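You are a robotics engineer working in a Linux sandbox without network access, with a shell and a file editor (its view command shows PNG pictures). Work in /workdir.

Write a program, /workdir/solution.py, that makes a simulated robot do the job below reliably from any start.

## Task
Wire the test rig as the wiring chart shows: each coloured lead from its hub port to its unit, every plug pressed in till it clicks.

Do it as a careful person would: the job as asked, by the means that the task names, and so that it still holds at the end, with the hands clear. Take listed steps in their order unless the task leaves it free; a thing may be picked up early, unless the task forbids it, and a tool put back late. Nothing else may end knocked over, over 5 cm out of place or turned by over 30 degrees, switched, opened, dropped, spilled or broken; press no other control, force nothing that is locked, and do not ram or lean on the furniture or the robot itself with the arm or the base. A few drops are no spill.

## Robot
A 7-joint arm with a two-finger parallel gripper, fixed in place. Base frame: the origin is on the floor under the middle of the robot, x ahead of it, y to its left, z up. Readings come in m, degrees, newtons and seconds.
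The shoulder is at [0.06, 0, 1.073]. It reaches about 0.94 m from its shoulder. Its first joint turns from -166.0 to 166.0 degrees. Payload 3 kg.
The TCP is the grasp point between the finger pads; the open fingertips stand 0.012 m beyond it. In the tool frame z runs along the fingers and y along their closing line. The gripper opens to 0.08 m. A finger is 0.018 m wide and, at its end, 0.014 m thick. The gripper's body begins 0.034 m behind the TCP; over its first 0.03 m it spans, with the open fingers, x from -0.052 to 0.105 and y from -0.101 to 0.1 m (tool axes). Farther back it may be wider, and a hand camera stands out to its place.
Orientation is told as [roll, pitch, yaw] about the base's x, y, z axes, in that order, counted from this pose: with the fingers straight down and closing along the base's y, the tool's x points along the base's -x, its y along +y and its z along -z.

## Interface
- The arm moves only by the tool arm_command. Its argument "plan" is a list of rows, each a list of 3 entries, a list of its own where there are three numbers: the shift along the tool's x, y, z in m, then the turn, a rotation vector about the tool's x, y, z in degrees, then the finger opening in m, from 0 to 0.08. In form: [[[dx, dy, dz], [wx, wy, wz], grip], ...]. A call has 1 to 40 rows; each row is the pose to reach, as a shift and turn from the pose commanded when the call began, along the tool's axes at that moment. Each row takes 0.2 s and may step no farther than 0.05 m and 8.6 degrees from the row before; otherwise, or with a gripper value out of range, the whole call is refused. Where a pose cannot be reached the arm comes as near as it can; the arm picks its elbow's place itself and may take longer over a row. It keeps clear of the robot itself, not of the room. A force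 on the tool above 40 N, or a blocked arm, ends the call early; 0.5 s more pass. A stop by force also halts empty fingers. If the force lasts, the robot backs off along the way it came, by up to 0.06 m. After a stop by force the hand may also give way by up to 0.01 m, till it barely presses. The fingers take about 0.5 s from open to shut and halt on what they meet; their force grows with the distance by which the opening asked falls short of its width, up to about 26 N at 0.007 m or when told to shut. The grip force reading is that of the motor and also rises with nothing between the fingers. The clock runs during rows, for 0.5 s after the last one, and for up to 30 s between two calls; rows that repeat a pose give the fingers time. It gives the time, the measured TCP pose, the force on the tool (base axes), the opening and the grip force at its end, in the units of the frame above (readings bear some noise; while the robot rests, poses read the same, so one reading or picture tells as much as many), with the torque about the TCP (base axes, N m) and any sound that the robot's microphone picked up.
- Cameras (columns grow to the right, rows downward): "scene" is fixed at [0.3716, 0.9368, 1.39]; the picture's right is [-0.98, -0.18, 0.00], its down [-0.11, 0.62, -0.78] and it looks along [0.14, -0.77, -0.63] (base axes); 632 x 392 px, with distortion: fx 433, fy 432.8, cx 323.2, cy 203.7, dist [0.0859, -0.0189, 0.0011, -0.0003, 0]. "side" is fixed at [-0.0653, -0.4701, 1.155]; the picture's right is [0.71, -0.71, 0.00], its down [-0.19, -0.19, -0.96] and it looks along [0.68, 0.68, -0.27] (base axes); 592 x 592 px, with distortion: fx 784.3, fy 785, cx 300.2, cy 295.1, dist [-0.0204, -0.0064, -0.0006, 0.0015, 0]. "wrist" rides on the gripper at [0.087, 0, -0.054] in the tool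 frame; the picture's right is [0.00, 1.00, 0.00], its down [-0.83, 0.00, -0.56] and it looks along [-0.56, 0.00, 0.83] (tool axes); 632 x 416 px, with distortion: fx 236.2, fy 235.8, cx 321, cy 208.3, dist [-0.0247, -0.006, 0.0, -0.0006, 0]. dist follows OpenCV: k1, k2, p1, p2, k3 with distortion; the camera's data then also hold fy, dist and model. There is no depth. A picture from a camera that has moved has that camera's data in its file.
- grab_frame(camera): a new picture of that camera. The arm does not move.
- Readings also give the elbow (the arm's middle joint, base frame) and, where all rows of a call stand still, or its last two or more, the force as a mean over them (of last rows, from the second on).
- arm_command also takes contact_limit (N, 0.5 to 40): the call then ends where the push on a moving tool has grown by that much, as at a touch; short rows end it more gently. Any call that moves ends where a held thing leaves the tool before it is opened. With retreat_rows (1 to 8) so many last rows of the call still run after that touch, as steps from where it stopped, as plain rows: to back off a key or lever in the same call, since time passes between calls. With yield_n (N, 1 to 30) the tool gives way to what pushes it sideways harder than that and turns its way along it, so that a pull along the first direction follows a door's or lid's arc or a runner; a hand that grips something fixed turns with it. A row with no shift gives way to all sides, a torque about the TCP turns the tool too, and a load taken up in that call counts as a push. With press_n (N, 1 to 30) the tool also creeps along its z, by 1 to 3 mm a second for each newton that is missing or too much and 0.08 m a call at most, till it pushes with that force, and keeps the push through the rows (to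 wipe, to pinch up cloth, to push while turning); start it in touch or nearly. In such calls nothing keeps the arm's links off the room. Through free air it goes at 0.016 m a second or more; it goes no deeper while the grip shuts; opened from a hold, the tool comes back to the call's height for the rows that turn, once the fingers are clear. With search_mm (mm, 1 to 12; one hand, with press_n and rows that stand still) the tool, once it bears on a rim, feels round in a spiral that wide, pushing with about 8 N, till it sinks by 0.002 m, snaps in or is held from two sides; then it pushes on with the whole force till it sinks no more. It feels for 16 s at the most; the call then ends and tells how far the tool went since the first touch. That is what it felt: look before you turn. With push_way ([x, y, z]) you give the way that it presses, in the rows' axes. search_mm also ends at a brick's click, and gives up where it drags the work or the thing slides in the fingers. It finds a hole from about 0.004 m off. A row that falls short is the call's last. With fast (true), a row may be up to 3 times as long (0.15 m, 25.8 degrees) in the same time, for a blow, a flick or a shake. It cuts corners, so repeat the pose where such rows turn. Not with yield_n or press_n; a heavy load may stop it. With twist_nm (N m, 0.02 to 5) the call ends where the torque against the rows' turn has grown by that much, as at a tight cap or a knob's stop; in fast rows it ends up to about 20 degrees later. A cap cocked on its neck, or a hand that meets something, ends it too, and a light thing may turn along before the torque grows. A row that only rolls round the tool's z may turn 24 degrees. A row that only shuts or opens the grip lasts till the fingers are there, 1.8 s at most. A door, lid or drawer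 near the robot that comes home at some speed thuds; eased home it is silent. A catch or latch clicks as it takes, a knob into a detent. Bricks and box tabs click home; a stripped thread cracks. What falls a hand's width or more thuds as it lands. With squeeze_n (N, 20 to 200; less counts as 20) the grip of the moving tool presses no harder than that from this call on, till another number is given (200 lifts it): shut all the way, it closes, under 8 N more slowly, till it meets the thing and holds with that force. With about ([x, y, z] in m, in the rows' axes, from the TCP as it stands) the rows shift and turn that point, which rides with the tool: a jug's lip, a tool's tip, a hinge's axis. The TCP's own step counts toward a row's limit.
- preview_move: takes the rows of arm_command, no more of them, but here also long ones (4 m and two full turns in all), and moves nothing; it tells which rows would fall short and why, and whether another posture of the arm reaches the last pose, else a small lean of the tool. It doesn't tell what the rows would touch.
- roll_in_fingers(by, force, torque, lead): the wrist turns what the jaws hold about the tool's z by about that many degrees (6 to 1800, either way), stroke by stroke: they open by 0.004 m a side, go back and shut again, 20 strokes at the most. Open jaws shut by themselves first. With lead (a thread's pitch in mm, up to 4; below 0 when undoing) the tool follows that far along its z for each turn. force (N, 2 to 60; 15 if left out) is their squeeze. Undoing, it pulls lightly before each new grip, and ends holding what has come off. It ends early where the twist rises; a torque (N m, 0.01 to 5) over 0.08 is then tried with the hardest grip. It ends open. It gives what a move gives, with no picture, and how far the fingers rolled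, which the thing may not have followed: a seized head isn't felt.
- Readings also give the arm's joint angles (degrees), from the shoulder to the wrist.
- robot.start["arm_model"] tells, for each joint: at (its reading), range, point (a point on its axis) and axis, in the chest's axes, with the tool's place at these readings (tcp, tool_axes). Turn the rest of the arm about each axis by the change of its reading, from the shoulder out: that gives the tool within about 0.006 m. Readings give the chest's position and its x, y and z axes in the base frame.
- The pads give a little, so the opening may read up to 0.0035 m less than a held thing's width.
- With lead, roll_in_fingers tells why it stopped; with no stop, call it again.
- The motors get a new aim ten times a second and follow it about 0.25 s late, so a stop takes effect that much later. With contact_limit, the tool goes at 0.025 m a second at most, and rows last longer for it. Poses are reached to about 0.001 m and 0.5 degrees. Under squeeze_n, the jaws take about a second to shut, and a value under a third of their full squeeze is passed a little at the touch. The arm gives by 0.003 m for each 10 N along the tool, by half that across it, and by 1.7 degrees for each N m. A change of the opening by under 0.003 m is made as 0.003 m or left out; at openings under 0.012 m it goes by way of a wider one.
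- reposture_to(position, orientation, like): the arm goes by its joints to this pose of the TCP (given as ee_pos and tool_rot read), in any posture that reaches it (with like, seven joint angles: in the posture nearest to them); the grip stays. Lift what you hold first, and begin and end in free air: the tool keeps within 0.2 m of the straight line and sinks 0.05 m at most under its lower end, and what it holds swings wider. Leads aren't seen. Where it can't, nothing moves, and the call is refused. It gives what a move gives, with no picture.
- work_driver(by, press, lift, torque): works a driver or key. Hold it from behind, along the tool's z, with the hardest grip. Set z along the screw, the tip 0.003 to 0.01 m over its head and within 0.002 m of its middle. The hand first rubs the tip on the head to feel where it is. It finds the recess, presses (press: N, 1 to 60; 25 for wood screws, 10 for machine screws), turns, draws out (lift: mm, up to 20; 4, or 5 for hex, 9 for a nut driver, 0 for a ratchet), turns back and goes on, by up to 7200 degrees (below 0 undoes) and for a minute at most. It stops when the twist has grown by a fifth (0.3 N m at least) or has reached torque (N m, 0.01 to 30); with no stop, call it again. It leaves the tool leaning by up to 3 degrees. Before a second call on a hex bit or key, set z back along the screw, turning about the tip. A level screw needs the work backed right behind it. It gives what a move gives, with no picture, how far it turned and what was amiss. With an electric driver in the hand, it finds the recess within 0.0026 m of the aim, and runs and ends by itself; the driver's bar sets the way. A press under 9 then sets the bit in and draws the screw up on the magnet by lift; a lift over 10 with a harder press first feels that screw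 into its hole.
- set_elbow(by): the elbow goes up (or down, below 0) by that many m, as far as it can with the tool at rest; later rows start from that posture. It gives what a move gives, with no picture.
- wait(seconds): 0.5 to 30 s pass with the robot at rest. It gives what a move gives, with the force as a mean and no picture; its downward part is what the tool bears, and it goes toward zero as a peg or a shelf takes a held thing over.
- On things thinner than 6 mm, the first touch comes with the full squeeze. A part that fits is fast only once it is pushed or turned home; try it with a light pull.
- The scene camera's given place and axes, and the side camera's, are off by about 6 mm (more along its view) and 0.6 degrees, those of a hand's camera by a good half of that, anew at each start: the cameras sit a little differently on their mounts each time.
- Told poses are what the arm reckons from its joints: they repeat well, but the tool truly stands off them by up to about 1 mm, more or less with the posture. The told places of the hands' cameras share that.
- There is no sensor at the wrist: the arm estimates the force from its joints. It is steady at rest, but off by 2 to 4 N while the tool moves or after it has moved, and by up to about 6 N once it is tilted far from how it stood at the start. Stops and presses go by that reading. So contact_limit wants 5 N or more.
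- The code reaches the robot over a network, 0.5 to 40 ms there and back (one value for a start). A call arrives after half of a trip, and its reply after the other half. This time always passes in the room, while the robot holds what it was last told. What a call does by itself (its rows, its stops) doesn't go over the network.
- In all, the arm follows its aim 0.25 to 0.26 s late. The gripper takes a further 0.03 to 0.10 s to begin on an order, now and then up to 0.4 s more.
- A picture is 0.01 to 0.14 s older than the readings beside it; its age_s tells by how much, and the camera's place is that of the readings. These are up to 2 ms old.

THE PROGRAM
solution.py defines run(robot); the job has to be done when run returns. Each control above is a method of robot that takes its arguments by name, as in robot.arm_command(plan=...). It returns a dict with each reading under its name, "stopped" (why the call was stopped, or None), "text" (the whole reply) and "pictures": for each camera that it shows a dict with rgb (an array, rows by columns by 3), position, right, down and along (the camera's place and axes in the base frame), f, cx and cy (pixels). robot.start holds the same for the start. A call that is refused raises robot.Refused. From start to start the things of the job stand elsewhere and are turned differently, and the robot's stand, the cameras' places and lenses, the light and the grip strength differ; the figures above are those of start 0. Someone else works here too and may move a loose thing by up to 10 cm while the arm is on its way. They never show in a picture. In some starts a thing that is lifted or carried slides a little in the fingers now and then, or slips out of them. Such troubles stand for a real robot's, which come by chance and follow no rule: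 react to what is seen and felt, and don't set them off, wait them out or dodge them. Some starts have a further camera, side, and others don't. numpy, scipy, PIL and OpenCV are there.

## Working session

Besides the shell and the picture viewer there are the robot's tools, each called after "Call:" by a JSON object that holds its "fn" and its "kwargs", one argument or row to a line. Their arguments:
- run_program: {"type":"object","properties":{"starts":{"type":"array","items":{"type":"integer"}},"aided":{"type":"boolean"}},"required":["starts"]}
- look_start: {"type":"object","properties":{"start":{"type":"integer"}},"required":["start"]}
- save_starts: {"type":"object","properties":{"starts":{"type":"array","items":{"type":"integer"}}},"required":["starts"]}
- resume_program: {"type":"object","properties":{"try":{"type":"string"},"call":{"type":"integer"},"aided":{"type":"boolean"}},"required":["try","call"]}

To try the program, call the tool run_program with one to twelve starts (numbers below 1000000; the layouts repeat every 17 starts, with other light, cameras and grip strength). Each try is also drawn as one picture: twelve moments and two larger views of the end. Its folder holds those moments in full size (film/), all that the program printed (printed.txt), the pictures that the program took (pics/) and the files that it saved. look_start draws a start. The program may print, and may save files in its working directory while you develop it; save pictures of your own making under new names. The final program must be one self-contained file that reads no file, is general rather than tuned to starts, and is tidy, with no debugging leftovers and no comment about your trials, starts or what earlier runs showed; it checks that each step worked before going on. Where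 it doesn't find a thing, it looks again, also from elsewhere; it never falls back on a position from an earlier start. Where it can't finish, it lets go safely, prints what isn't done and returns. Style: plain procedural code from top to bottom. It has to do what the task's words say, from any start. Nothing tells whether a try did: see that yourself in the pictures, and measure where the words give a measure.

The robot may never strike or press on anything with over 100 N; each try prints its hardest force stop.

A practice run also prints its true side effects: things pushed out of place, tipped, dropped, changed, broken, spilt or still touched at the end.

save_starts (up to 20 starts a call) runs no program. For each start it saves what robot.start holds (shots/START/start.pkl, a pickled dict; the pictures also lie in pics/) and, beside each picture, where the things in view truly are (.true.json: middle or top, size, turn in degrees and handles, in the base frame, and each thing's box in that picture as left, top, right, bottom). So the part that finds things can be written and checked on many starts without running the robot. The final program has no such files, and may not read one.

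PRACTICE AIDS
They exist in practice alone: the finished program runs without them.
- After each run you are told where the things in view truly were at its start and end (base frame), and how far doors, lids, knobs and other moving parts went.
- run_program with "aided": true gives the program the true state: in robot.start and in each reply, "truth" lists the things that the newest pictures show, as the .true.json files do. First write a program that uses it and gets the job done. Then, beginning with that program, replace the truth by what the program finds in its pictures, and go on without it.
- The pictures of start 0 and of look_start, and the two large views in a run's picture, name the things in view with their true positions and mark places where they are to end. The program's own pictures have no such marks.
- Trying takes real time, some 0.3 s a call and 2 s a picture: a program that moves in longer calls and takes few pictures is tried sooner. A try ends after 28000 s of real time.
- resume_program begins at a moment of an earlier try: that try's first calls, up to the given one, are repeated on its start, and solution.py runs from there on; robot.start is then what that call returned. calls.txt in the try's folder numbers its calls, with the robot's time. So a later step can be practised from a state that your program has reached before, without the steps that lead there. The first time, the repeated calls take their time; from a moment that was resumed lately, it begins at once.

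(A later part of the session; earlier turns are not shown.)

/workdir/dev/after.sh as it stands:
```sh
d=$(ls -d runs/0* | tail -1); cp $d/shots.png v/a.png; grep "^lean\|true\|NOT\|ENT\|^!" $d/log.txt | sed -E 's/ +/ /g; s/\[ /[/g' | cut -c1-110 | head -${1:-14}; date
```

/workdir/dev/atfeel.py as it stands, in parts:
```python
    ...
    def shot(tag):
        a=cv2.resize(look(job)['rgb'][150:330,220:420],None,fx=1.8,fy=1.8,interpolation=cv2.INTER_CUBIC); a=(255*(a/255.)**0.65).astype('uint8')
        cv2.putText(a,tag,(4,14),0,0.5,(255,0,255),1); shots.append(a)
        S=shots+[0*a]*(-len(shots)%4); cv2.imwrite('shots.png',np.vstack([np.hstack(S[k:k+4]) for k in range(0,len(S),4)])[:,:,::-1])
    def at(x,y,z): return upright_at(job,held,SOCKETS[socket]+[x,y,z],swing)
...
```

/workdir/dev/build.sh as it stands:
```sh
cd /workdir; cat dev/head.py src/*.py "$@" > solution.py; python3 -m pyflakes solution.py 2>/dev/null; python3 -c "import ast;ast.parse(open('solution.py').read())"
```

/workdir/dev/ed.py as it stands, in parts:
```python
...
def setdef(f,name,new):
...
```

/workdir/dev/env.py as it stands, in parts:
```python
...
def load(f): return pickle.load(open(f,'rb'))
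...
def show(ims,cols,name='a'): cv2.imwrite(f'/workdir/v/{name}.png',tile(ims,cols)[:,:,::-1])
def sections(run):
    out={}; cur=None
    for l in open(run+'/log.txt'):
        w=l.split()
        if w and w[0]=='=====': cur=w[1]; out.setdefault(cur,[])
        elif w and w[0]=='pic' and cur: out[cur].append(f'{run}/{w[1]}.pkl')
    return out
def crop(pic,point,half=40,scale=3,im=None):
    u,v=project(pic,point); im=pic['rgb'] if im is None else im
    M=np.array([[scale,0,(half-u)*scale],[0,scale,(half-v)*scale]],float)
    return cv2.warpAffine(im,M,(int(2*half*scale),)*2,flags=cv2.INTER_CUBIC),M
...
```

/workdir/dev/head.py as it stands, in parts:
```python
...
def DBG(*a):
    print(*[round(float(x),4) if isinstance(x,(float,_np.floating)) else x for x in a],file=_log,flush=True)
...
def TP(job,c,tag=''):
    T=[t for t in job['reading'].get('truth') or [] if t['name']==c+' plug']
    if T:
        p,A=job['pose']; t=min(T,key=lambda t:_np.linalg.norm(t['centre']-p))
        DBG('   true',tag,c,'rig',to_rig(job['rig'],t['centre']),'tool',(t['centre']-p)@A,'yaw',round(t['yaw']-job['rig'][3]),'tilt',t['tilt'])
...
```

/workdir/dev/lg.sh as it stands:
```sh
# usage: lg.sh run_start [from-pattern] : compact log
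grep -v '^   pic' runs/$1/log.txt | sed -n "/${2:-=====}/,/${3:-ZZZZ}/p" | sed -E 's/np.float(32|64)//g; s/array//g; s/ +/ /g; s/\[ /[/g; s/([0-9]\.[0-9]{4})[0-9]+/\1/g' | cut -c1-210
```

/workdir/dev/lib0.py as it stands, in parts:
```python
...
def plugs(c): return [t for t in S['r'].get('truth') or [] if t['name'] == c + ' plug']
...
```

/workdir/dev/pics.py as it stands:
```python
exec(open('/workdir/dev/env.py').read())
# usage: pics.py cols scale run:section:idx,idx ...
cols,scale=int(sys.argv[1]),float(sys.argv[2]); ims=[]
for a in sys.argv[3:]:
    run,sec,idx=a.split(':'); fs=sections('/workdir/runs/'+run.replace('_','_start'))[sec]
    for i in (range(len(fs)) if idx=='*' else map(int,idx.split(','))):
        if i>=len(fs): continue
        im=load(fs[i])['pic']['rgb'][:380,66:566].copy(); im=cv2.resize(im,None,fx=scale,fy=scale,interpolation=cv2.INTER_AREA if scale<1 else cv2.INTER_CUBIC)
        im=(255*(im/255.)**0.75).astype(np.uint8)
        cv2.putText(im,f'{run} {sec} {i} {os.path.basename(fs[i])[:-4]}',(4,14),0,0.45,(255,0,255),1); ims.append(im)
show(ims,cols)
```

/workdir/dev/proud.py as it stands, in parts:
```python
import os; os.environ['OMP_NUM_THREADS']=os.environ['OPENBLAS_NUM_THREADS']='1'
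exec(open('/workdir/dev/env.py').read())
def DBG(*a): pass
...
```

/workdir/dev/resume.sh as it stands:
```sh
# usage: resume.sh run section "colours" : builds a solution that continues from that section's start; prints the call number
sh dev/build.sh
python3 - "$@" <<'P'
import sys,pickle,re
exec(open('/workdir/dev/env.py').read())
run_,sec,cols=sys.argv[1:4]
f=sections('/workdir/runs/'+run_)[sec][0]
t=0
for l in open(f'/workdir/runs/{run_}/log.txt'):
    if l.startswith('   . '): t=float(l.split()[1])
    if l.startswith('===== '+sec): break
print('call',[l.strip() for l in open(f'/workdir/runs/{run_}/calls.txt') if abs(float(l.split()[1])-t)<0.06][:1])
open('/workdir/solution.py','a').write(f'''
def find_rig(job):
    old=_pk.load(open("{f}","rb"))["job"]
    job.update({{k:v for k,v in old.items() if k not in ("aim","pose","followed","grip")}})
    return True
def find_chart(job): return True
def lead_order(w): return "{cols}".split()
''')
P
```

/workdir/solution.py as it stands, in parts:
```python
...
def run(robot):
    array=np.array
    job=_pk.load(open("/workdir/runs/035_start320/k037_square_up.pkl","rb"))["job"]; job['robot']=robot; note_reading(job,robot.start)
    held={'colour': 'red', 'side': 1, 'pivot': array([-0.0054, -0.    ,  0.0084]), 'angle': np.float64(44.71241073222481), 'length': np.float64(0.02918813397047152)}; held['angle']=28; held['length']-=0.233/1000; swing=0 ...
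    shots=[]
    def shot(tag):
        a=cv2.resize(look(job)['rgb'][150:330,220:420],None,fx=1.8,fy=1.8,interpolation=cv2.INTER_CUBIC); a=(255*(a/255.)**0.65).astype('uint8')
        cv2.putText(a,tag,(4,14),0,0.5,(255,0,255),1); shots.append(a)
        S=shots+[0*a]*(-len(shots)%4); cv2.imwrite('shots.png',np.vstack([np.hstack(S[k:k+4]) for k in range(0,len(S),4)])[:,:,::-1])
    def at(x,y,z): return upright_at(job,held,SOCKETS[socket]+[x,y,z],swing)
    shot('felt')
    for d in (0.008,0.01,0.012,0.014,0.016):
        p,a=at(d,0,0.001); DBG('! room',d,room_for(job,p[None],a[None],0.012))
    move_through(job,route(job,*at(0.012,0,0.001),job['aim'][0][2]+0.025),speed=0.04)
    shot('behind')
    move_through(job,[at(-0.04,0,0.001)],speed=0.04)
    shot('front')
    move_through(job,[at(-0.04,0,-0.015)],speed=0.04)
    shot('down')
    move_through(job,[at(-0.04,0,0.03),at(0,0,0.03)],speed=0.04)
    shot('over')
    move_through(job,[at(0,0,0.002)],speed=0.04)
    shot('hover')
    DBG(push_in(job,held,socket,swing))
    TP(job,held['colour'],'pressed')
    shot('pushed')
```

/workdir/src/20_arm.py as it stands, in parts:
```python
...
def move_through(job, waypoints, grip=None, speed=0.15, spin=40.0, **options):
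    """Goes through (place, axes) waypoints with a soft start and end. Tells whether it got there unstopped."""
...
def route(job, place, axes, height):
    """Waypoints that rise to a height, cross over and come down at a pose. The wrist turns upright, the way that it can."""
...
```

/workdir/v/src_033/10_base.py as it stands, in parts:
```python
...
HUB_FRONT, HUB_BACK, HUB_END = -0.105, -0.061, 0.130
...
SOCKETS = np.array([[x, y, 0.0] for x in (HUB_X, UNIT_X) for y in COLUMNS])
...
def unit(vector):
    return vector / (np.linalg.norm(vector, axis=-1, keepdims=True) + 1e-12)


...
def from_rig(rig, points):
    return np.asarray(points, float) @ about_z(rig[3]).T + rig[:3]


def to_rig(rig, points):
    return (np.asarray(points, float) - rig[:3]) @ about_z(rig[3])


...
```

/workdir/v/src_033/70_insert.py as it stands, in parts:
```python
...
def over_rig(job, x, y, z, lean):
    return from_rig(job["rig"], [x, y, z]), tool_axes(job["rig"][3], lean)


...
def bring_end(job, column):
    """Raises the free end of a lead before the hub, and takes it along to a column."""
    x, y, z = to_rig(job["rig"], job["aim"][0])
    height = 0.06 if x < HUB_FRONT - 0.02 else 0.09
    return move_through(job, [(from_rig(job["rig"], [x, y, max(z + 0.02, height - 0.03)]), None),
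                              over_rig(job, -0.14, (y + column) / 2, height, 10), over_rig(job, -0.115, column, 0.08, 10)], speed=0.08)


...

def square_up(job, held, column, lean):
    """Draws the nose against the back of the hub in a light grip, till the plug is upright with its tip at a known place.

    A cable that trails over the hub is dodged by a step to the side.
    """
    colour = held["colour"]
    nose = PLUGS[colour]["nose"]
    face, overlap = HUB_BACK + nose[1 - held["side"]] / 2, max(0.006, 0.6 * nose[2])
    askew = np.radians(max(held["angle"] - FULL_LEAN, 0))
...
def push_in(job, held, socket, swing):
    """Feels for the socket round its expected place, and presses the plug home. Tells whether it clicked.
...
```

View /workdir/v/a.png

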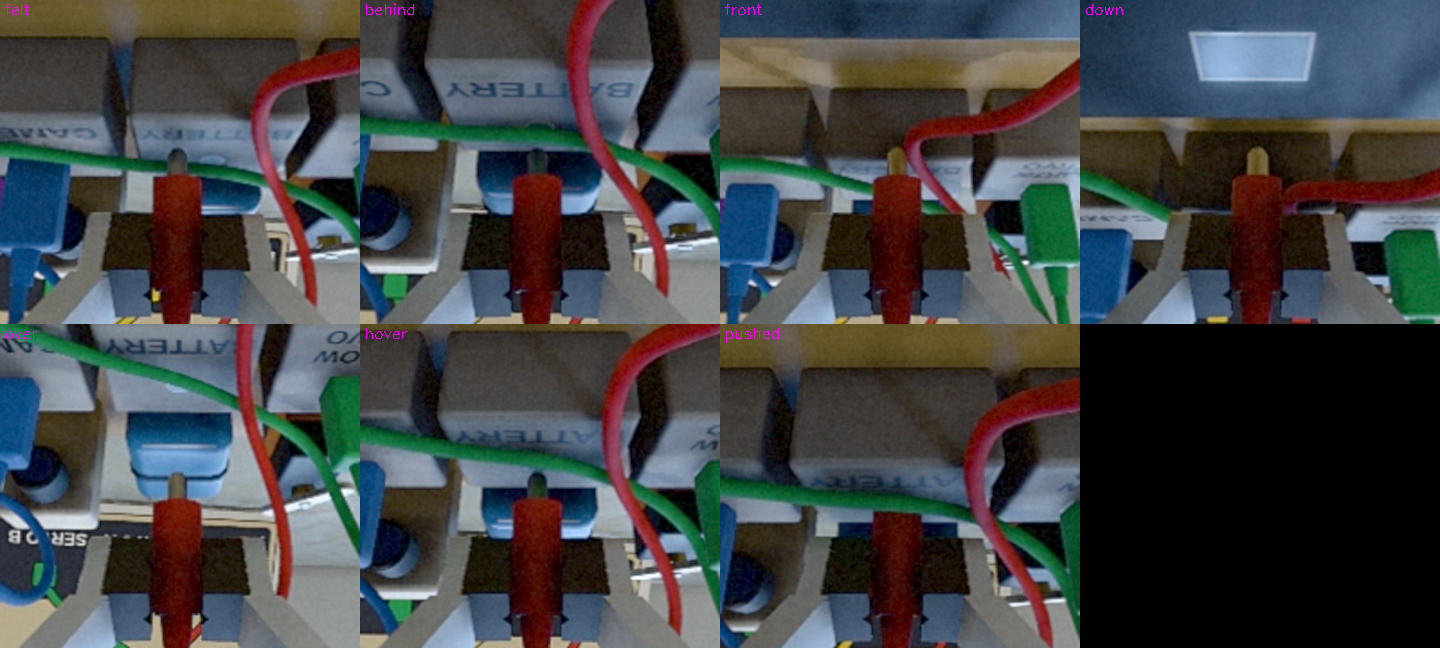

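```bash
cd /workdir && sh dev/build.sh && cat > dev/atsocket.py <<'E'
exec(open('/workdir/dev/env.py').read())
pat,sec=sys.argv[1:3]; ims=[]
for d in sorted(glob.glob(f'/workdir/runs/{pat}_*')):
    S=sections(d)
    if len(S)<9: continue
    fs=[f for k in S if k.startswith(sec) for f in S[k] if 'square_up' in f]
    if not fs: continue
    D=load(fs[-1]); im,M=crop(D['pic'],from_rig(D['job']['rig'],SOCKETS[int(sec[-1])]),70,1.2)
    im=im[40:130].copy(); im=(255*(im/255.)**0.75).astype(np.uint8); cv2.putText(im,d[-3:],(2,10),0,0.4,(255,0,255),1); cv2.circle(im,(84,44),1,(255,0,255),-1); ims.append(im)
show(ims,8)
E
python3 dev/atsocket.py '0[23][3578]' red6
```

```text
(no output)
```

View /workdir/v/a.png

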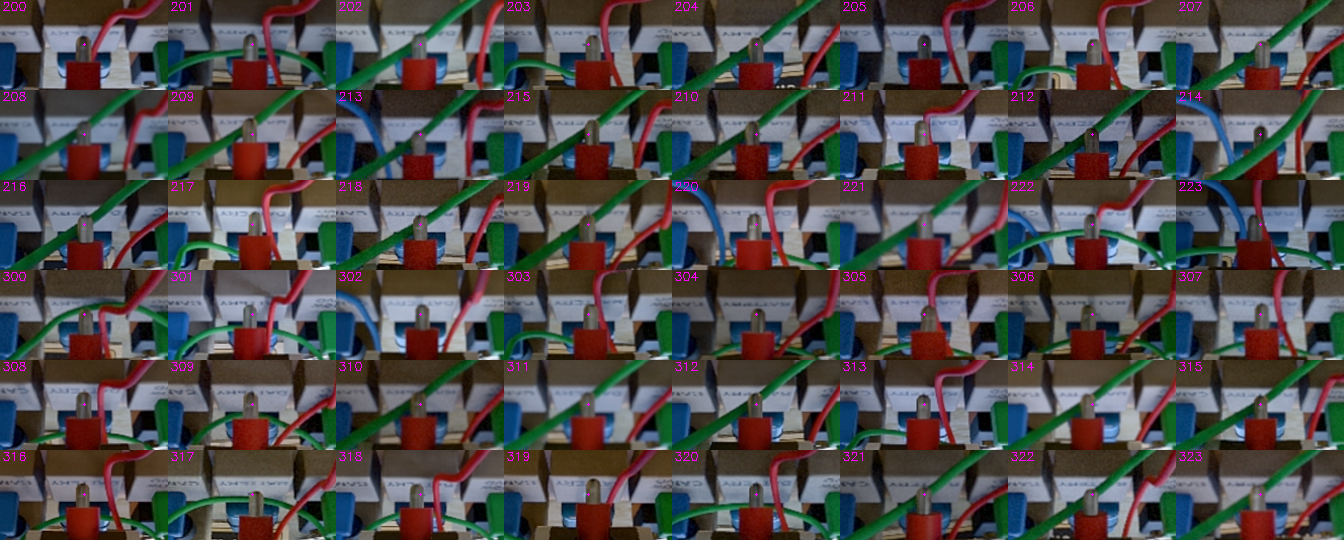

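```bash
cd /workdir && cat > dev/twist.py <<'E'
exec(open('/workdir/dev/env.py').read())
import re
pat,sec=sys.argv[1:3]; col=sec[:-1]; rows=[]
def vecs(l): return [np.array(v.split(),float) for v in re.findall(r'\[(.*?)\]',l)]
for d in sorted(glob.glob(f'/workdir/runs/{pat}_*')):
    S=sections(d)
    if len(S)<9: continue
    on=False;picks=[];yaws={}
    for l in open(d+'/log.txt'):
        if l.startswith('====='): cur=l.split()[1]; on=cur.startswith(sec)
        if l.startswith('   true pressed '+col): yaws[cur.split('_')[0]]=int(l.split()[-3])
        if not on: continue
        if l.startswith('last look'): ty=vecs(l)[3]
        if l.startswith('plug'): p,n=vecs(l)[:2]; cost=l.split('cost')[1].split()[0]
        if l.startswith('held'):
            side=re.search(r"'side': (\w+)",l).group(1)
            y0=unit(np.array([0,1,0])-n*n[1]); ang=np.degrees(np.arctan2(np.cross(y0,ty)@n,y0@ty))
            picks.append(f"y{p[1]:.3f} n{np.round(n,1)} tw{ang:.0f} s{side} c{cost}")
    y=list(yaws.values()); cl='equal' if abs((y[0]-y[1]+180)%360-180)<45 else 'W'
    rows.append((cl,d[-3:],' | '.join(picks)))
for r in sorted(rows): print(*r)
E
python3 dev/twist.py '0[23][3578]' green2 | sed -E 's/ +/ /g'
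```

```text
W 201 y0.127 n[-0.9 0.3 -0.2] tw3 s1 c3.0
W 203 y0.102 n[-0.9 0. -0.4] tw29 s0 c4.3
W 206 y0.095 n[-0.9 -0. -0.5] tw27 s0 c4.3
W 211 y0.088 n[-0.9 -0.1 -0.5] tw-11 s1 c0.5
W 217 y0.087 n[-0.9 0. -0.5] tw3 s0 c2.7
W 220 y0.076 n[-0.8 -0.2 -0.6] tw-18 sNone c4.0 | y0.035 n[-0.8 -0.2 -0.6] tw-10 s1 c0.2
W 222 y0.033 n[-0.9 0. -0.4] tw2 s1 c2.7
W 223 y0.030 n[-0.9 -0. -0.3] tw9 s1 c1.3
W 300 y0.061 n[-0.7 -0.3 -0.6] tw-15 s0 c2.0
W 301 y0.115 n[-0.9 0.1 -0.3] tw-1 s1 c2.9
W 302 y0.085 n[-0.8 0. -0.5] tw5 s0 c0.5
W 303 y0.087 n[-0.9 -0.1 -0.5] tw22 s0 c4.0
W 304 y0.081 n[-0.8 -0.2 -0.5] tw-13 s1 c1.7
W 305 y0.076 n[-0.8 -0.1 -0.6] tw-17 sNone c4.3 | y0.034 n[-0.8 -0.1 -0.6] tw-5 s1 c0.3
W 306 y0.093 n[-0.9 -0.1 -0.4] tw-4 s1 c2.5
W 307 y0.077 n[-0.8 -0.2 -0.6] tw-14 sNone c4.2 | y0.034 n[-0.8 -0.1 -0.5] tw-8 s1 c0.3
W 308 y0.104 n[-0.9 0.1 -0.4] tw2 s1 c2.5
W 309 y0.069 n[-0.8 -0.2 -0.6] tw-18 s1 c2.3
W 313 y0.096 n[-0.9 0.1 -0.5] tw5 sNone c0.2 | y0.035 n[-0.8 -0.3 -0.5] tw-13 s1 c0.2
W 316 y0.096 n[-0.9 -0. -0.4] tw-6 s1 c2.4
W 317 y0.104 n[-1. 0.1 -0.2] tw-2 s1 c2.7
W 318 y0.072 n[-0.8 -0.2 -0.6] tw-20 sNone c2.0 | y0.034 n[-0.8 -0.2 -0.5] tw-4 s1 c-0.0
W 320 y0.130 n[-0.9 0.3 -0.2] tw3 s1 c0.9
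equal 200 y0.065 n[-0.9 0.1 -0.4] tw3 s1 c2.6
equal 202 y0.055 n[-0.6 -0.5 -0.6] tw4 s1 c4.9
equal 204 y0.058 n[-0.6 -0.5 -0.6] tw12 s1 c5.2
equal 205 y0.070 n[-0.7 0.2 -0.6] tw10 s1 c0.1
equal 207 y0.057 n[-0.6 -0.5 -0.6] tw18 s1 c5.4
equal 208 y0.053 n[-0.6 -0.5 -0.6] tw13 s1 c3.9
equal 209 y0.058 n[-0.6 -0.5 -0.7] tw4 s1 c2.1
equal 210 y0.054 n[-0.6 -0.5 -0.6] tw13 s1 c5.2
equal 212 y0.053 n[-0.6 -0.5 -0.6] tw14 s1 c5.7
equal 213 y0.056 n[-0.7 -0.4 -0.6] tw16 s1 c2.5
equal 214 y0.068 n[-0.6 -0.4 -0.6] tw-34 s0 c4.8
equal 215 y0.047 n[-0.6 -0.5 -0.6] tw12 s1 c5.5
equal 216 y0.059 n[-0.6 -0.4 -0.6] tw-28 s0 c3.0 | y0.067 n[-0.6 -0.5 -0.6] tw18 s1 c2.9
equal 218 y0.042 n[-0.7 -0.4 -0.6] tw15 s1 c6.0 | y0.035 n[-0.7 -0.6 -0.2] tw11 sNone c2.4 | y0.112 n[-0.8 -0. -0.6] tw22 s1 c1.3
equal 219 y0.056 n[-0.6 -0.4 -0.6] tw-3 s1 c5.3
equal 221 y0.057 n[-0.6 -0.5 -0.6] tw11 s1 c2.3
equal 310 y0.056 n[-0.7 -0.4 -0.6] tw13 s1 c4.8
equal 311 y0.052 n[-0.6 -0.5 -0.7] tw-1 s1 c2.2
equal 312 y0.059 n[-0.6 -0.5 -0.6] tw15 s1 c5.3
equal 314 y0.053 n[-0.6 -0.5 -0.6] tw-1 s1 c4.2
equal 315 y0.049 n[-0.6 -0.5 -0.6] tw3 s1 c2.2
equal 319 y0.086 n[-0.8 0. -0.5] tw2 s0 c2.7 | y0.101 n[-0.7 -0.8 -0.1] tw7 s0 c8.4
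equal 321 y0.055 n[-0.6 -0.5 -0.6] tw6 s1 c5.0
equal 322 y0.043 n[-0.7 -0.4 -0.6] tw16 s1 c5.1
equal 323 y0.057 n[-0.7 -0.4 -0.6] tw13 s1 c4.9
```

```bash
cd /workdir && python3 dev/twist.py '0[23][3578]' blue4 | sed -E 's/ +/ /g' | awk 'NR%2==0 || /equal/' | cut -c1-100; cat > /tmp/p.py <<'E'
exec(open('/workdir/dev/env.py').read())
ims=[]
for r in ['033_start301','035_start320','033_start304','035_start312','035_start321']:
    S=sections('/workdir/runs/'+r)
    a=[f for k in S if k.startswith('green5') for f in S[k]]; b=[f for k in S if k.startswith('green2') for f in S[k]]
    for f in (a[-2],a[-1],b[0],b[1]):
        im=load(f)['pic']['rgb'][:380,130:500].copy(); im=cv2.resize(im,None,fx=0.7,fy=0.7,interpolation=cv2.INTER_AREA); cv2.putText(im,r[-3:],(2,12),0,0.5,(255,0,255),1); ims.append(im)
show([ims[4*j+i] for i in range(4) for j in range(5)],5)
E
python3 /tmp/p.py
```

```text
W 202 y-0.025 n[-0.8 -0.1 -0.6] tw-12 sNone c2.0 | y-0.040 n[-0.8 -0. -0.6] tw-16 sNone c1.1 | y0.04
W 204 y-0.018 n[-0.8 -0.1 -0.6] tw-15 s1 c1.2
W 206 y-0.032 n[-0.8 -0.2 -0.6] tw-17 sNone c3.9
W 208 y-0.018 n[-0.8 -0.1 -0.6] tw-13 sNone c2.0 | y-0.040 n[-0.8 -0. -0.6] tw-12 s1 c0.6
W 210 y-0.030 n[-0.8 -0.2 -0.6] tw-16 sNone c3.8 | y-0.039 n[-0.8 -0.1 -0.6] tw-9 s1 c0.3
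W 212 y-0.037 n[-0.7 -0.2 -0.6] tw16 s1 c5.6 | y-0.033 n[-0.4 -0.7 -0.6] tw-24 s1 c1.2
W 216 y-0.004 n[-0.5 0.3 -0.8] tw13 s1 c1.5
W 218 y-0.036 n[-0.8 -0.2 -0.6] tw19 s1 c5.9 | y0.042 n[-0.9 0. -0.5] tw20 sNone c2.5 | y0.041 n[-0.
W 221 y-0.019 n[-0.8 -0.1 -0.5] tw-18 s1 c1.3
W 301 y-0.031 n[-0.8 -0.2 -0.6] tw-19 sNone c6.0 | y-0.038 n[-0.8 -0.2 -0.6] tw-7 s1 c0.0
W 305 y-0.035 n[-0.8 -0.2 -0.6] tw-16 sNone c4.3 | y-0.040 n[-0.8 -0. -0.6] tw-10 s1 c0.9
W 307 y-0.033 n[-0.8 -0.2 -0.6] tw-12 sNone c1.7 | y-0.039 n[-0.8 -0.1 -0.6] tw-6 s1 c0.8
W 309 y-0.032 n[-0.8 -0.2 -0.6] tw-19 s1 c3.3
W 311 y-0.025 n[-0.8 -0.2 -0.6] tw-16 sNone c2.0 | y-0.039 n[-0.8 -0.1 -0.6] tw-12 s1 c0.5
W 313 y-0.059 n[-0.8 -0.3 -0.4] tw-11 s1 c0.6
W 315 y-0.034 n[-0.8 -0.2 -0.6] tw-17 sNone c3.8 | y-0.040 n[-0.8 -0.1 -0.6] tw-11 s1 c0.5
W 317 y-0.034 n[-0.8 -0.2 -0.6] tw-19 sNone c4.4 | y-0.040 n[-0.8 -0. -0.6] tw-13 s1 c0.6
W 320 y-0.035 n[-0.8 -0.2 -0.6] tw-16 sNone c5.1 | y-0.038 n[-0.8 0. -0.6] tw-13 s1 c0.6
equal 200 y-0.023 n[-0.8 -0.1 -0.6] tw4 s0 c2.7
equal 213 y-0.032 n[-0.8 -0.3 -0.6] tw-3 s0 c3.4
equal 214 y-0.037 n[-0.8 -0.3 -0.6] tw-5 s0 c2.2
equal 220 y-0.026 n[-0.8 -0.2 -0.6] tw-1 s0 c2.6
equal 222 y-0.033 n[-0.7 -0.2 -0.6] tw4 s0 c3.0
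equal 223 y-0.043 n[-0.6 -0.5 -0.7] tw6 s1 c2.1
equal 302 y-0.041 n[-0.8 -0.3 -0.6] tw5 s0 c3.3
equal 304 y-0.019 n[-0.8 -0. -0.5] tw9 s0 c4.1
equal 319 y-0.036 n[-0.8 -0.2 -0.6] tw16 s0 c5.6
equal 322 y-0.037 n[-0.8 -0.2 -0.6] tw17 s0 c5.8
equal 323 y-0.018 n[-0.8 -0.1 -0.5] tw16 s0 c5.0
```

View /workdir/v/a.png

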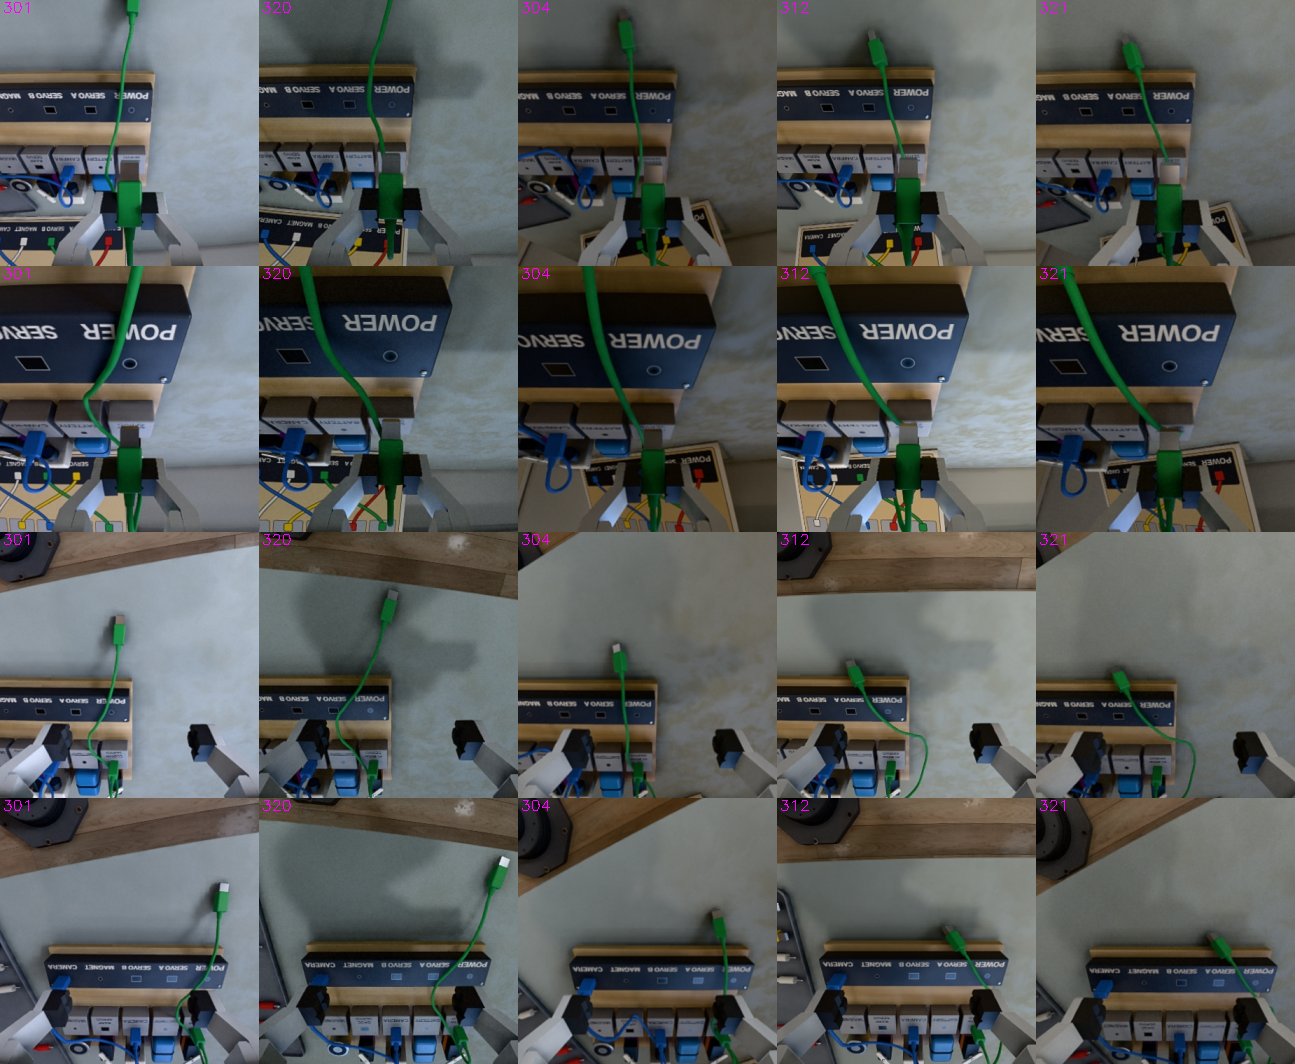

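```bash
cd /workdir && cat > /tmp/b.py <<'E'
shot('felt')
move_through(job,route(job,*at(0.013,-0.006,0.0),job['aim'][0][2]+0.025),speed=0.04)
shot('behind')
move_through(job,[at(-0.015,-0.006,0.0)],speed=0.025)
shot('mid')
move_through(job,[at(-0.04,-0.006,0.0)],speed=0.025)
shot('front')
move_through(job,[at(-0.04,0,0.03),at(0,0,0.03)],speed=0.04)
shot('over')
move_through(job,[at(0,0,0.002)],speed=0.04)
shot('hover')
DBG(push_in(job,held,socket,swing))
TP(job,held['colour'],'pressed')
shot('pushed')
E
python3 dev/atfeel.py 028_start222 red6_243 /tmp/b.py
```

```text
['188 294.1 s arm_command']
```

Call:
{"fn": "resume_program", "kwargs": {
  "try": "028_start222",
  "call": 188,
  "aided": true
}}

```text
start 222: the program ran to its end; ended at 320 s after 25 calls; force stops 0; side effects: rig red lead b is still touched; picture: runs/037_start222/film.png
truly, at the start (base frame, m): red lead middle [0.758, -0.008, 0.757]; red plug middle [0.781, 0.092, 0.76], turned 179.0 degrees; red plug middle [0.737, 0.093, 0.76], turned 179.0 degrees; yellow lead middle [0.512, -0.004, 0.757]; yellow plug middle [0.535, 0.097, 0.76], turned 179.0 degrees; yellow plug middle [0.491, 0.098, 0.76], turned 179.0 degrees; green lead middle [0.84, -0.008, 0.757]; green plug middle [0.863, 0.093, 0.76], turned 179.0 degrees; green plug middle [0.819, 0.094, 0.76], turned 179.0 degrees; white lead middle [0.594, -0.006, 0.757]; white plug middle [0.617, 0.097, 0.76], turned 179.0 degrees; white plug middle [0.573, 0.097, 0.76], turned 179.0 degrees; blue lead middle [0.676, -0.006, 0.757]; blue plug middle [0.699, 0.093, 0.759], turned 179.0 degrees; blue plug middle [0.655, 0.094, 0.759], turned 179.0 degrees; leads tray middle [0.677, 0.017, 0.77], turned 179.0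 degrees
truly, at the end (base frame, m): red lead middle [0.643, 0.401, 0.814]; red plug middle [0.492, 0.405, 0.762], turned 134.0 degrees; red plug middle [0.689, 0.377, 0.809], turned -85.0 degrees; yellow lead middle [0.512, -0.004, 0.757]; yellow plug middle [0.491, 0.098, 0.76], turned 179.0 degrees; green lead middle [0.653, 0.358, 0.829]; green plug middle [0.586, 0.317, 0.805], turned 95.0 degrees; green plug middle [0.684, 0.429, 0.805], turned -85.0 degrees; white lead middle [0.594, -0.006, 0.757]; white plug middle [0.618, 0.097, 0.76], turned 179.0 degrees; blue lead middle [0.656, 0.301, 0.826]; blue plug middle [0.692, 0.325, 0.807], turned -85.0 degrees; test rig middle [0.664, 0.323, 0.785], turned -85.0 degrees; leads tray middle [0.677, 0.017, 0.77], turned 179.0 degrees; wiring chart middle [1.018, 0.122, 0.883], turned -88.0 degrees
```

```bash
cd /workdir && sh dev/after.sh 24; sh dev/lg.sh 037_start222 . | head -7 | cut -c1-100
```

```text
lean 0.005 depth 1.1667 [-1.3 -1.8 4.1] [0.14 0.11 0.29] set()
lean 0.005 depth 2.4667 [-4. -2.4 8.8] [0.04 0.03 0.21] set()
ENTERED 0 0
lean 0.008 depth 4.2667 [-1. 0.1 11.3] [0.04 0.19 0.08] set()
lean 0.008 depth 5.0667 [-1.6 -0.2 13.8] [0. 0.16 0.06] set()
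lean 0.0092 depth 6.0667 [-1.7 -0.6 15. ] [0.07 0.17 0.05] set()
 true rocked red rig [0.0278 0.0517 0.0154] tool [-0.0018 0. 0.0141] yaw -90 tilt 2
lean 0.0092 depth 7.2667 [-1.5 -0.5 15. ] [0.3 0.03 0.07] set()
 true rocked red rig [0.0288 0.0517 0.0154] tool [-0.0028 0.0001 0.0135] yaw -90 tilt 3
lean 0.0104 depth 7.8667 [0.2 0.1 16.3] [0.19 -0.06 -0.02] {'snap'}
lean 0.0116 depth 8.7667 [-0.7 0.4 17.2] [0.16 -0.14 -0.03] {'snap'}
lean 0 depth 7.0667 [4.1 3.4 3.7] [0.28 -0.17 -0.13] {'snap'}
 true pressed red rig [0.0288 0.0517 0.0164] tool [-0.0031 0.0002 0.0133] yaw -90 tilt 3
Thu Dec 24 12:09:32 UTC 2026
 . 294.1 [0.0065 0.0409 0.0356] [0.2, -28.1, 4.8] F [-0.4 0.4 1.4] w 0.011 33.0 q [47, 41, -17, 106,
 . 296.6 [0.0314 0.0461 0.0342] [0.2, -28.1, 4.7] F [0.8 0.4 1.1] w 0.011 33.1 q [44, 45, -15, 100, 
 . 298.4 [0.0038 0.0459 0.0342] [-0.1, -27.9, 4.5] F [0.1 0.8 1.6] w 0.011 33.2 q [48, 42, -18, 106,
 . 300.0 [-0.0209 0.0461 0.0339] [-0.2, -27.9, 4.6] F [-0.3 -0.6 2. ] w 0.011 33.2 q [51, 40, -20, 1
 . 302.4 [0.0186 0.0521 0.0638] [-0.2, -27.9, 4.5] F [-1.5 0.6 -1.4] w 0.011 32.7 q [47, 40, -17, 10
 . 303.8 [0.0186 0.0522 0.0358] [-0.2, -27.9, 4.5] F [-1.3 0.5 0.9] w 0.011 32.9 q [47, 44, -17, 102
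 . 305.7 [0.0185 0.052 0.0359] [-0.2, -27.9, 4.5] F [-1.3 1.6 1. ] w 0.011 33.0 q [47, 43, -17, 102,
```

View /workdir/v/a.png

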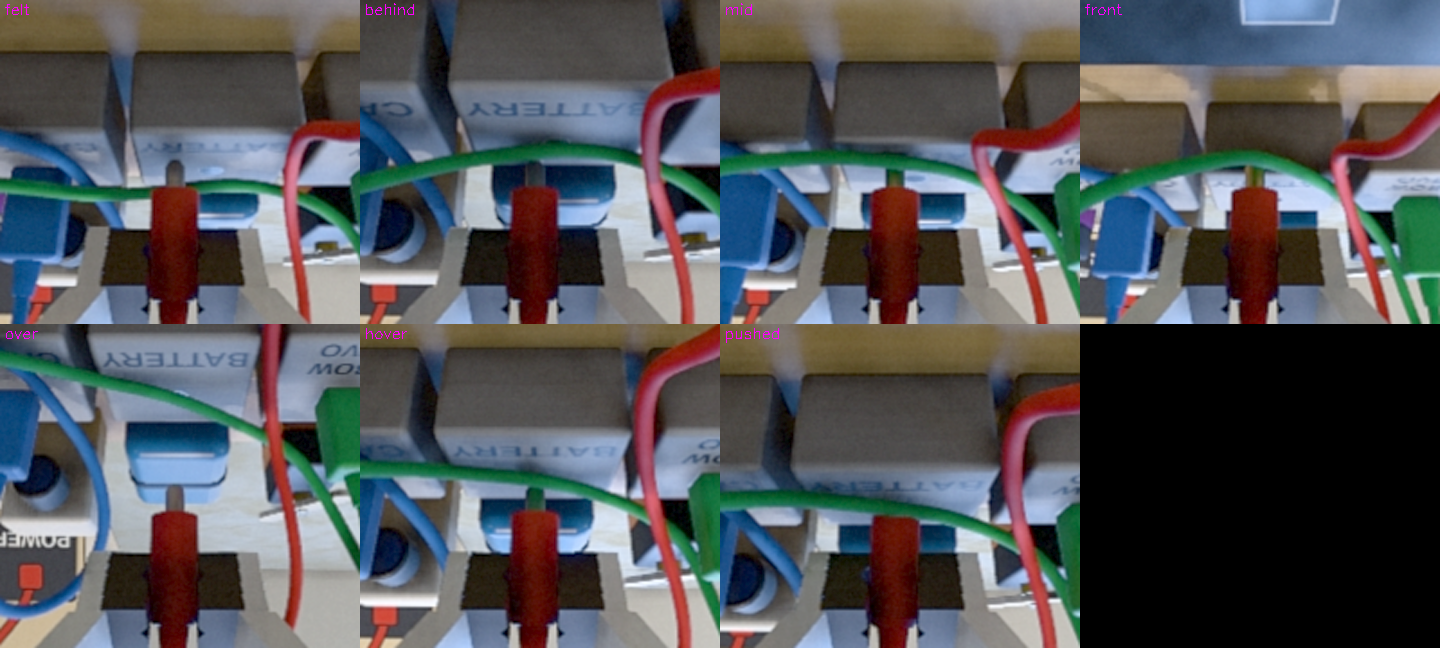

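```bash
cd /workdir && cat > /tmp/e.py <<'E'
exec(open('/workdir/dev/ed.py').read())
setdef('70_insert.py','bring_end','''def bring_end(job, column):
    """Raises the free end of a lead before the hub and takes it to a column, so high that its slack clears the seated plugs."""
    x, y, z = to_rig(job["rig"], job["aim"][0])
    height = 0.06 if x < HUB_FRONT - 0.02 else 0.09
    return move_through(job, [(from_rig(job["rig"], [x, y, max(z + 0.02, height - 0.03)]), None),
                              over_rig(job, -0.14, (y + column) / 2, height, 10), over_rig(job, -0.09, column, 0.15, 10)], speed=0.08)
''')
E
python3 /tmp/e.py; sh dev/resume.sh 035_start320 green2_206 "green"; for r in 028_start222 033_start301 035_start317 033_start309; do grep "===== green2" runs/$r/log.txt; done
```

```text
call ['148 206.0 s arm_command']
===== green2_178
===== green2_239
===== green2_198
===== green2_167
```

Call:
{"fn": "resume_program", "kwargs": {
  "try": "035_start320",
  "call": 148,
  "aided": true
}}

```text
start 320: the program ran to its end; ended at 267 s after 52 calls; force stops 0; side effects: none; picture: runs/038_start320/film.png
truly, at the start (base frame, m): red lead middle [0.761, 0.103, 0.757]; red plug middle [0.775, 0.205, 0.76], turned -175.0 degrees; red plug middle [0.731, 0.201, 0.76], turned -175.0 degrees; yellow lead middle [0.516, 0.082, 0.757]; yellow plug middle [0.529, 0.185, 0.76], turned -175.0 degrees; yellow plug middle [0.485, 0.181, 0.76], turned -175.0 degrees; green lead middle [0.843, 0.11, 0.757]; green plug middle [0.856, 0.214, 0.76], turned -175.0 degrees; green plug middle [0.812, 0.21, 0.76], turned -175.0 degrees; white lead middle [0.598, 0.089, 0.757]; white plug middle [0.611, 0.193, 0.76], turned -175.0 degrees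; white plug middle [0.567, 0.189, 0.76], turned -175.0 degrees; blue lead middle [0.679, 0.096, 0.757]; blue plug middle [0.693, 0.197, 0.759], turned -175.0 degrees; blue plug middle [0.649, 0.194, 0.759], turned -175.0 degrees; leads tray middle [0.678, 0.119, 0.77], turned -175.0 degrees
truly, at the end (base frame, m): red lead middle [0.762, 0.103, 0.757]; red plug middle [0.775, 0.205, 0.76], turned -175.0 degrees; red plug middle [0.731, 0.201, 0.76], turned -175.0 degrees; yellow lead middle [0.517, 0.082, 0.757]; yellow plug middle [0.53, 0.185, 0.76], turned -175.0 degrees; yellow plug middle [0.486, 0.181, 0.76], turned -175.0 degrees; green lead middle [0.707, 0.467, 0.834]; green plug middle [0.618, 0.425, 0.805], turned 96.0 degrees; green plug middle [0.711, 0.54, 0.805], turned -84.0 degrees; white lead middle [0.599, 0.089, 0.757]; white plug middle [0.611, 0.193, 0.76], turned -175.0 degrees; white plug middle [0.568, 0.189, 0.76], turned -175.0 degrees; blue lead middle [0.712, 0.387, 0.828]; blue plug middle [0.629, 0.322, 0.807], turned 96.0 degrees; blue plug middle [0.722, 0.436, 0.807], turned -83.0 degrees; test rig middle [0.695, 0.433, 0.785], turned -84.0 degrees
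The red lead is not wired.
The yellow lead is not wired.
The white lead is not wired.
```

```bash
cd /workdir && python3 dev/sm.py 038_start320; python3 dev/pics.py 3 0.9 038_320:green2_206:3,4,5,6,7,8; sh dev/resume.sh 028_start222 green2_178 "green"
```

```text
# 038_start320
 206 green2_206 look0.90 r-0.09 c0.8 side1 a44 |0/28 w5 f0.8 in(0,0) R <snap17> R !doubts {} !doubts {} !doubts {} end 267.4
call ['114 178.3 s arm_command']
```

View /workdir/v/a.png

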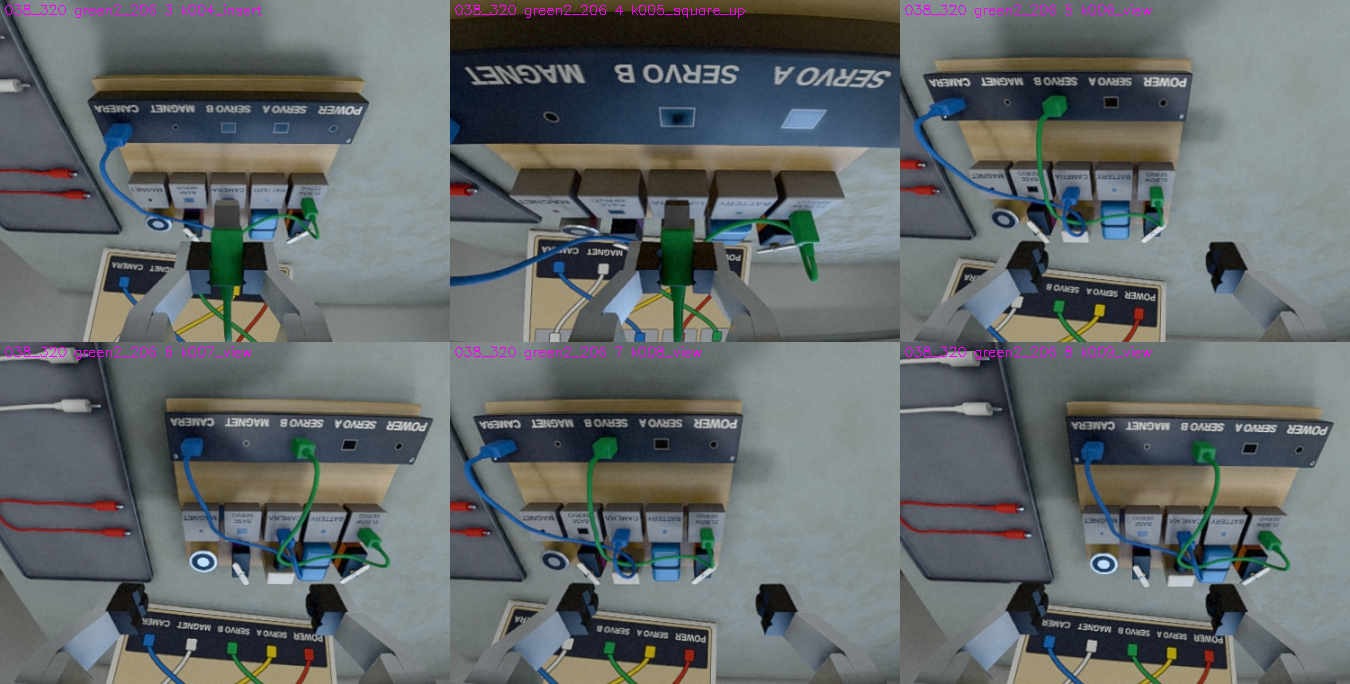

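```bash
cd /workdir && sh dev/build.sh; sh dev/lg.sh 035_start319 green2_222 green2_318 | grep -v "^ \. \|^fit\|^track" | cut -c1-130; sh dev/lg.sh 035_start319 red6_451 ENTERED | grep -B5 -A1 "blocked\|^held" | cut -c1-130; python3 dev/pics.py 3 0.9 035_319:green2_222:4,5,6 035_319:red6_451:3,7,11
```

```text
===== green2_222
plug green [-0.1549 0.0867 -0.0264] [-0.84 0.03 -0.54] roll 0.83 cost 2.1 err [0.5 0.3 -2.4] -2 24
last look [0.7567] [-0.327 0.2666 -0.0778] tool z [-0.2095 -0.0029 -0.9778] y [0.0408 0.9991 -0.0117]
plug green [-0.155 0.0865 -0.0258] [-0.85 0.01 -0.53] roll 0.81 cost 2.7 err [0.5 0. -1.7] -1 6
held {'colour': 'green', 'side': 0, 'pivot': ([-0.0002, -0. , 0.0032]), 'angle': (45.0571), 'length': (0.0322)}
 true picked green rig [-0.1571 0.0881 -0.0248] tool [0.0068 0.0008 0.0066] yaw -202 tilt 61
stance -90 28
 true carried green rig [-0.039 0.0002 0.0432] tool [0.0086 0.0005 0.0085] yaw -178 tilt 65
 true wiped green rig [-0.0479 0.0005 0.0222] tool [-0.0043 0. 0.0088] yaw -180 tilt 33
lean 0.003 depth 2.0346 [-1.8 0.9 0.7] [-0.11 -0.05 0.09] {'snap'}
lean 0.003 depth 4.5346 [0.8 -0.1 3.9] [0.08 0.14 -0.01] {'snap'}
lean 0.003 depth 4.6346 [-0.5 -1.3 9.9] [-0.11 0.18 -0.01] {'snap'}
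felt 4.6346
 true carried green rig [-0.036 0.0012 0.0442] tool [-0.0033 0.0003 0.009 ] yaw -180 tilt 33
 true wiped green rig [-0.0477 0.0007 0.0172] tool [-0.0053 0.0008 0.0091] yaw -180 tilt 18
lean 0.003 depth -0.9 [-1. -0.5 6.1] [0.03 -0.01 -0.11] {'snap'}
felt -0.9
lean 0.005 depth 2.4 [1.9 -0.9 1.4] [0.04 0.28 0.04] set()
ENTERED 0 0
lean 0.008 depth 5.3 [-7.7 -0. 13. ] [-0.28 0.15 0.07] set()
lean 0.008 depth 5.3 [-5.5 0.3 17.7] [-0.32 0.12 0.06] set()
lean 0.0092 depth 5.4 [-6.2 0.1 20.1] [-0.36 0.12 0.06] set()
 true rocked green rig [-0.0792 -0.0048 0.0202] tool [-0.0045 -0.0001 0.0076] yaw 90 tilt 15
lean 0.0104 depth 6.5 [-4.8 -1. 24.9] [-0.22 0.27 -0.06] set()
 true rocked green rig [-0.0787 -0.004 0.0202] tool [-0.0053 0.0004 0.0064] yaw 90 tilt 12
lean 0.0116 depth 8.0 [-5.8 2.1 27.9] [-0.15 0.15 0.08] set()
 true rocked green rig [-0.0795 -0.0013 0.0172] tool [-0.0055 -0. 0.0052] yaw 90 tilt 6
lean 0.0116 depth 12.2 [-4.3 5.7 25.5] [-0.29 0.23 -0.06] set()
 true rocked green rig [-0.079 -0.0004 0.0152] tool [-0.0063 0.0003 0.004 ] yaw 90 tilt 2
lean 0.0116 depth 15.4 [-5. 4.2 24.5] [0.03 0.27 -0.23] set()
 true rocked green rig [-0.079 -0.0004 0.0152] tool [-0.0061 0.0003 0.0039] yaw 90 tilt 1
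lean 0.0128 depth 15.4 [-2.4 4.2 27.8] [-0.16 0.45 -0.29] set()
 true rocked green rig [-0.079 -0.0004 0.0152] tool [-0.0061 0.0003 0.0039] yaw 90 tilt 1
lean 0.014 depth 15.4 [-2.4 2.1 32.3] [0.07 0.4 -0.04] set()
 true rocked green rig [-0.079 -0.0004 0.0162] tool [-0.0066 0.0003 0.0031] yaw 90 tilt 1
lean 0.0152 depth 15.4 [-4.3 1.7 35.7] [0.01 0.38 0.02] set()
 true rocked green rig [-0.079 -0.0004 0.0162] tool [-0.0066 0.0002 0.0031] yaw 90 tilt 0
lean 0 depth 15.2 [5.7 3.4 -2.3] [0.2 -0.07 0.01] set()
NOT FOLLOWED stopped in row 2: the force on the tool changed by as much as was asked; the commanded pose now lies on the row's lin
===== green2_318
plug red [-0.0277 -0.2766 -0.0347] [0.51 0.86 -0. ] roll 0.0 cost 1.3 err [0.6 0.3 -2.9] 0 0
 . 474.4 [-0.0316 -0.2828 -0.0199] [-0.5, 44.7, -91.8] F [-1.2 -2.2 2.2] w 0.0233 0.1 q [34, 45, -23, 106, 85, 57, 42] 
 . 476.0 [-0.0312 -0.2843 -0.0228] [-0.5, 44.7, -91.8] F [-0.4 -0.9 3.4] w 0.0233 0.0 q [34, 45, -23, 106, 86, 57, 41] 
NOT FOLLOWED stopped in row 4: the force on the tool changed by as much as was asked; the commanded pose now lies on the row's lin
 . 476.9 [-0.0315 -0.2842 -0.0229] [-0.2, 44.7, -91.6] F [0.8 -1.2 10.2] w 0.0234 0.3 q [34, 45, -23, 106, 86, 57, 41] 
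! blocked
 . 478.5 [-0.0572 -0.3258 0.0355] [-0.2, 44.7, -91.5] F [-0.2 -1.4 1.1] w 0.0233 0.1 q [32, 37, -27, 111, 79, 61, 43] 
--
 . 504.3 [-0.0315 -0.2842 -0.0195] [0.3, 45.0, -91.1] F [0.3 -0.1 1.8] w 0.0229 0.1 q [16, 42, -3, 107, 75, 47, 42] 
 . 505.8 [-0.0318 -0.2844 -0.0228] [0.2, 45.0, -91.2] F [-0. -0.9 2.8] w 0.0229 0.1 q [16, 42, -3, 107, 75, 46, 42] 
NOT FOLLOWED stopped in row 4: the force on the tool changed by as much as was asked; the commanded pose now lies on the row's lin
 . 507.0 [-0.0318 -0.2842 -0.0228] [0.2, 45.0, -91.2] F [0.5 -0.8 2.9] w 0.0229 0.5 q [16, 42, -3, 107, 75, 46, 42] 
NOT FOLLOWED stopped in row 2: the force on the tool changed by as much as was asked; the commanded pose now lies on the row's lin
! blocked
 . 508.6 [-0.0579 -0.327 0.0386] [0.3, 45.0, -91.2] F [0.4 -1.2 2.5] w 0.0229 0.0 q [13, 33, -6, 112, 69, 51, 45] 
--
 . 535.6 [-0.0322 -0.2832 -0.0229] [0.2, 45.2, -91.6] F [-1. -0.4 2.9] w 0.0229 0.0 q [22, 43, -10, 107, 80, 50, 41] 
NOT FOLLOWED stopped in row 4: the force on the tool changed by as much as was asked; the commanded pose now lies on the row's lin
 . 537.0 [-0.0321 -0.2835 -0.0229] [0.2, 45.2, -91.6] F [-1.4 -0.6 3.1] w 0.0229 0.0 q [22, 43, -10, 107, 79, 50, 41] 
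NOT FOLLOWED stopped in row 2: the force on the tool changed by as much as was asked; the commanded pose now lies on the row's lin
 . 538.0 [-0.0321 -0.2835 -0.0229] [0.2, 45.2, -91.6] F [-0.7 -0.8 3. ] w 0.0112 26.9 q [22, 43, -10, 107, 79, 50, 41] 
held {'colour': 'red', 'side': 1, 'pivot': ([-0.0064, 0. , 0.0094]), 'angle': (44.7789), 'length': (0.0291)}
 true picked red rig [-0.0274 -0.277 -0.0318] tool [-0.0007 0.0006 0.012 ] yaw 150 tilt 90
```

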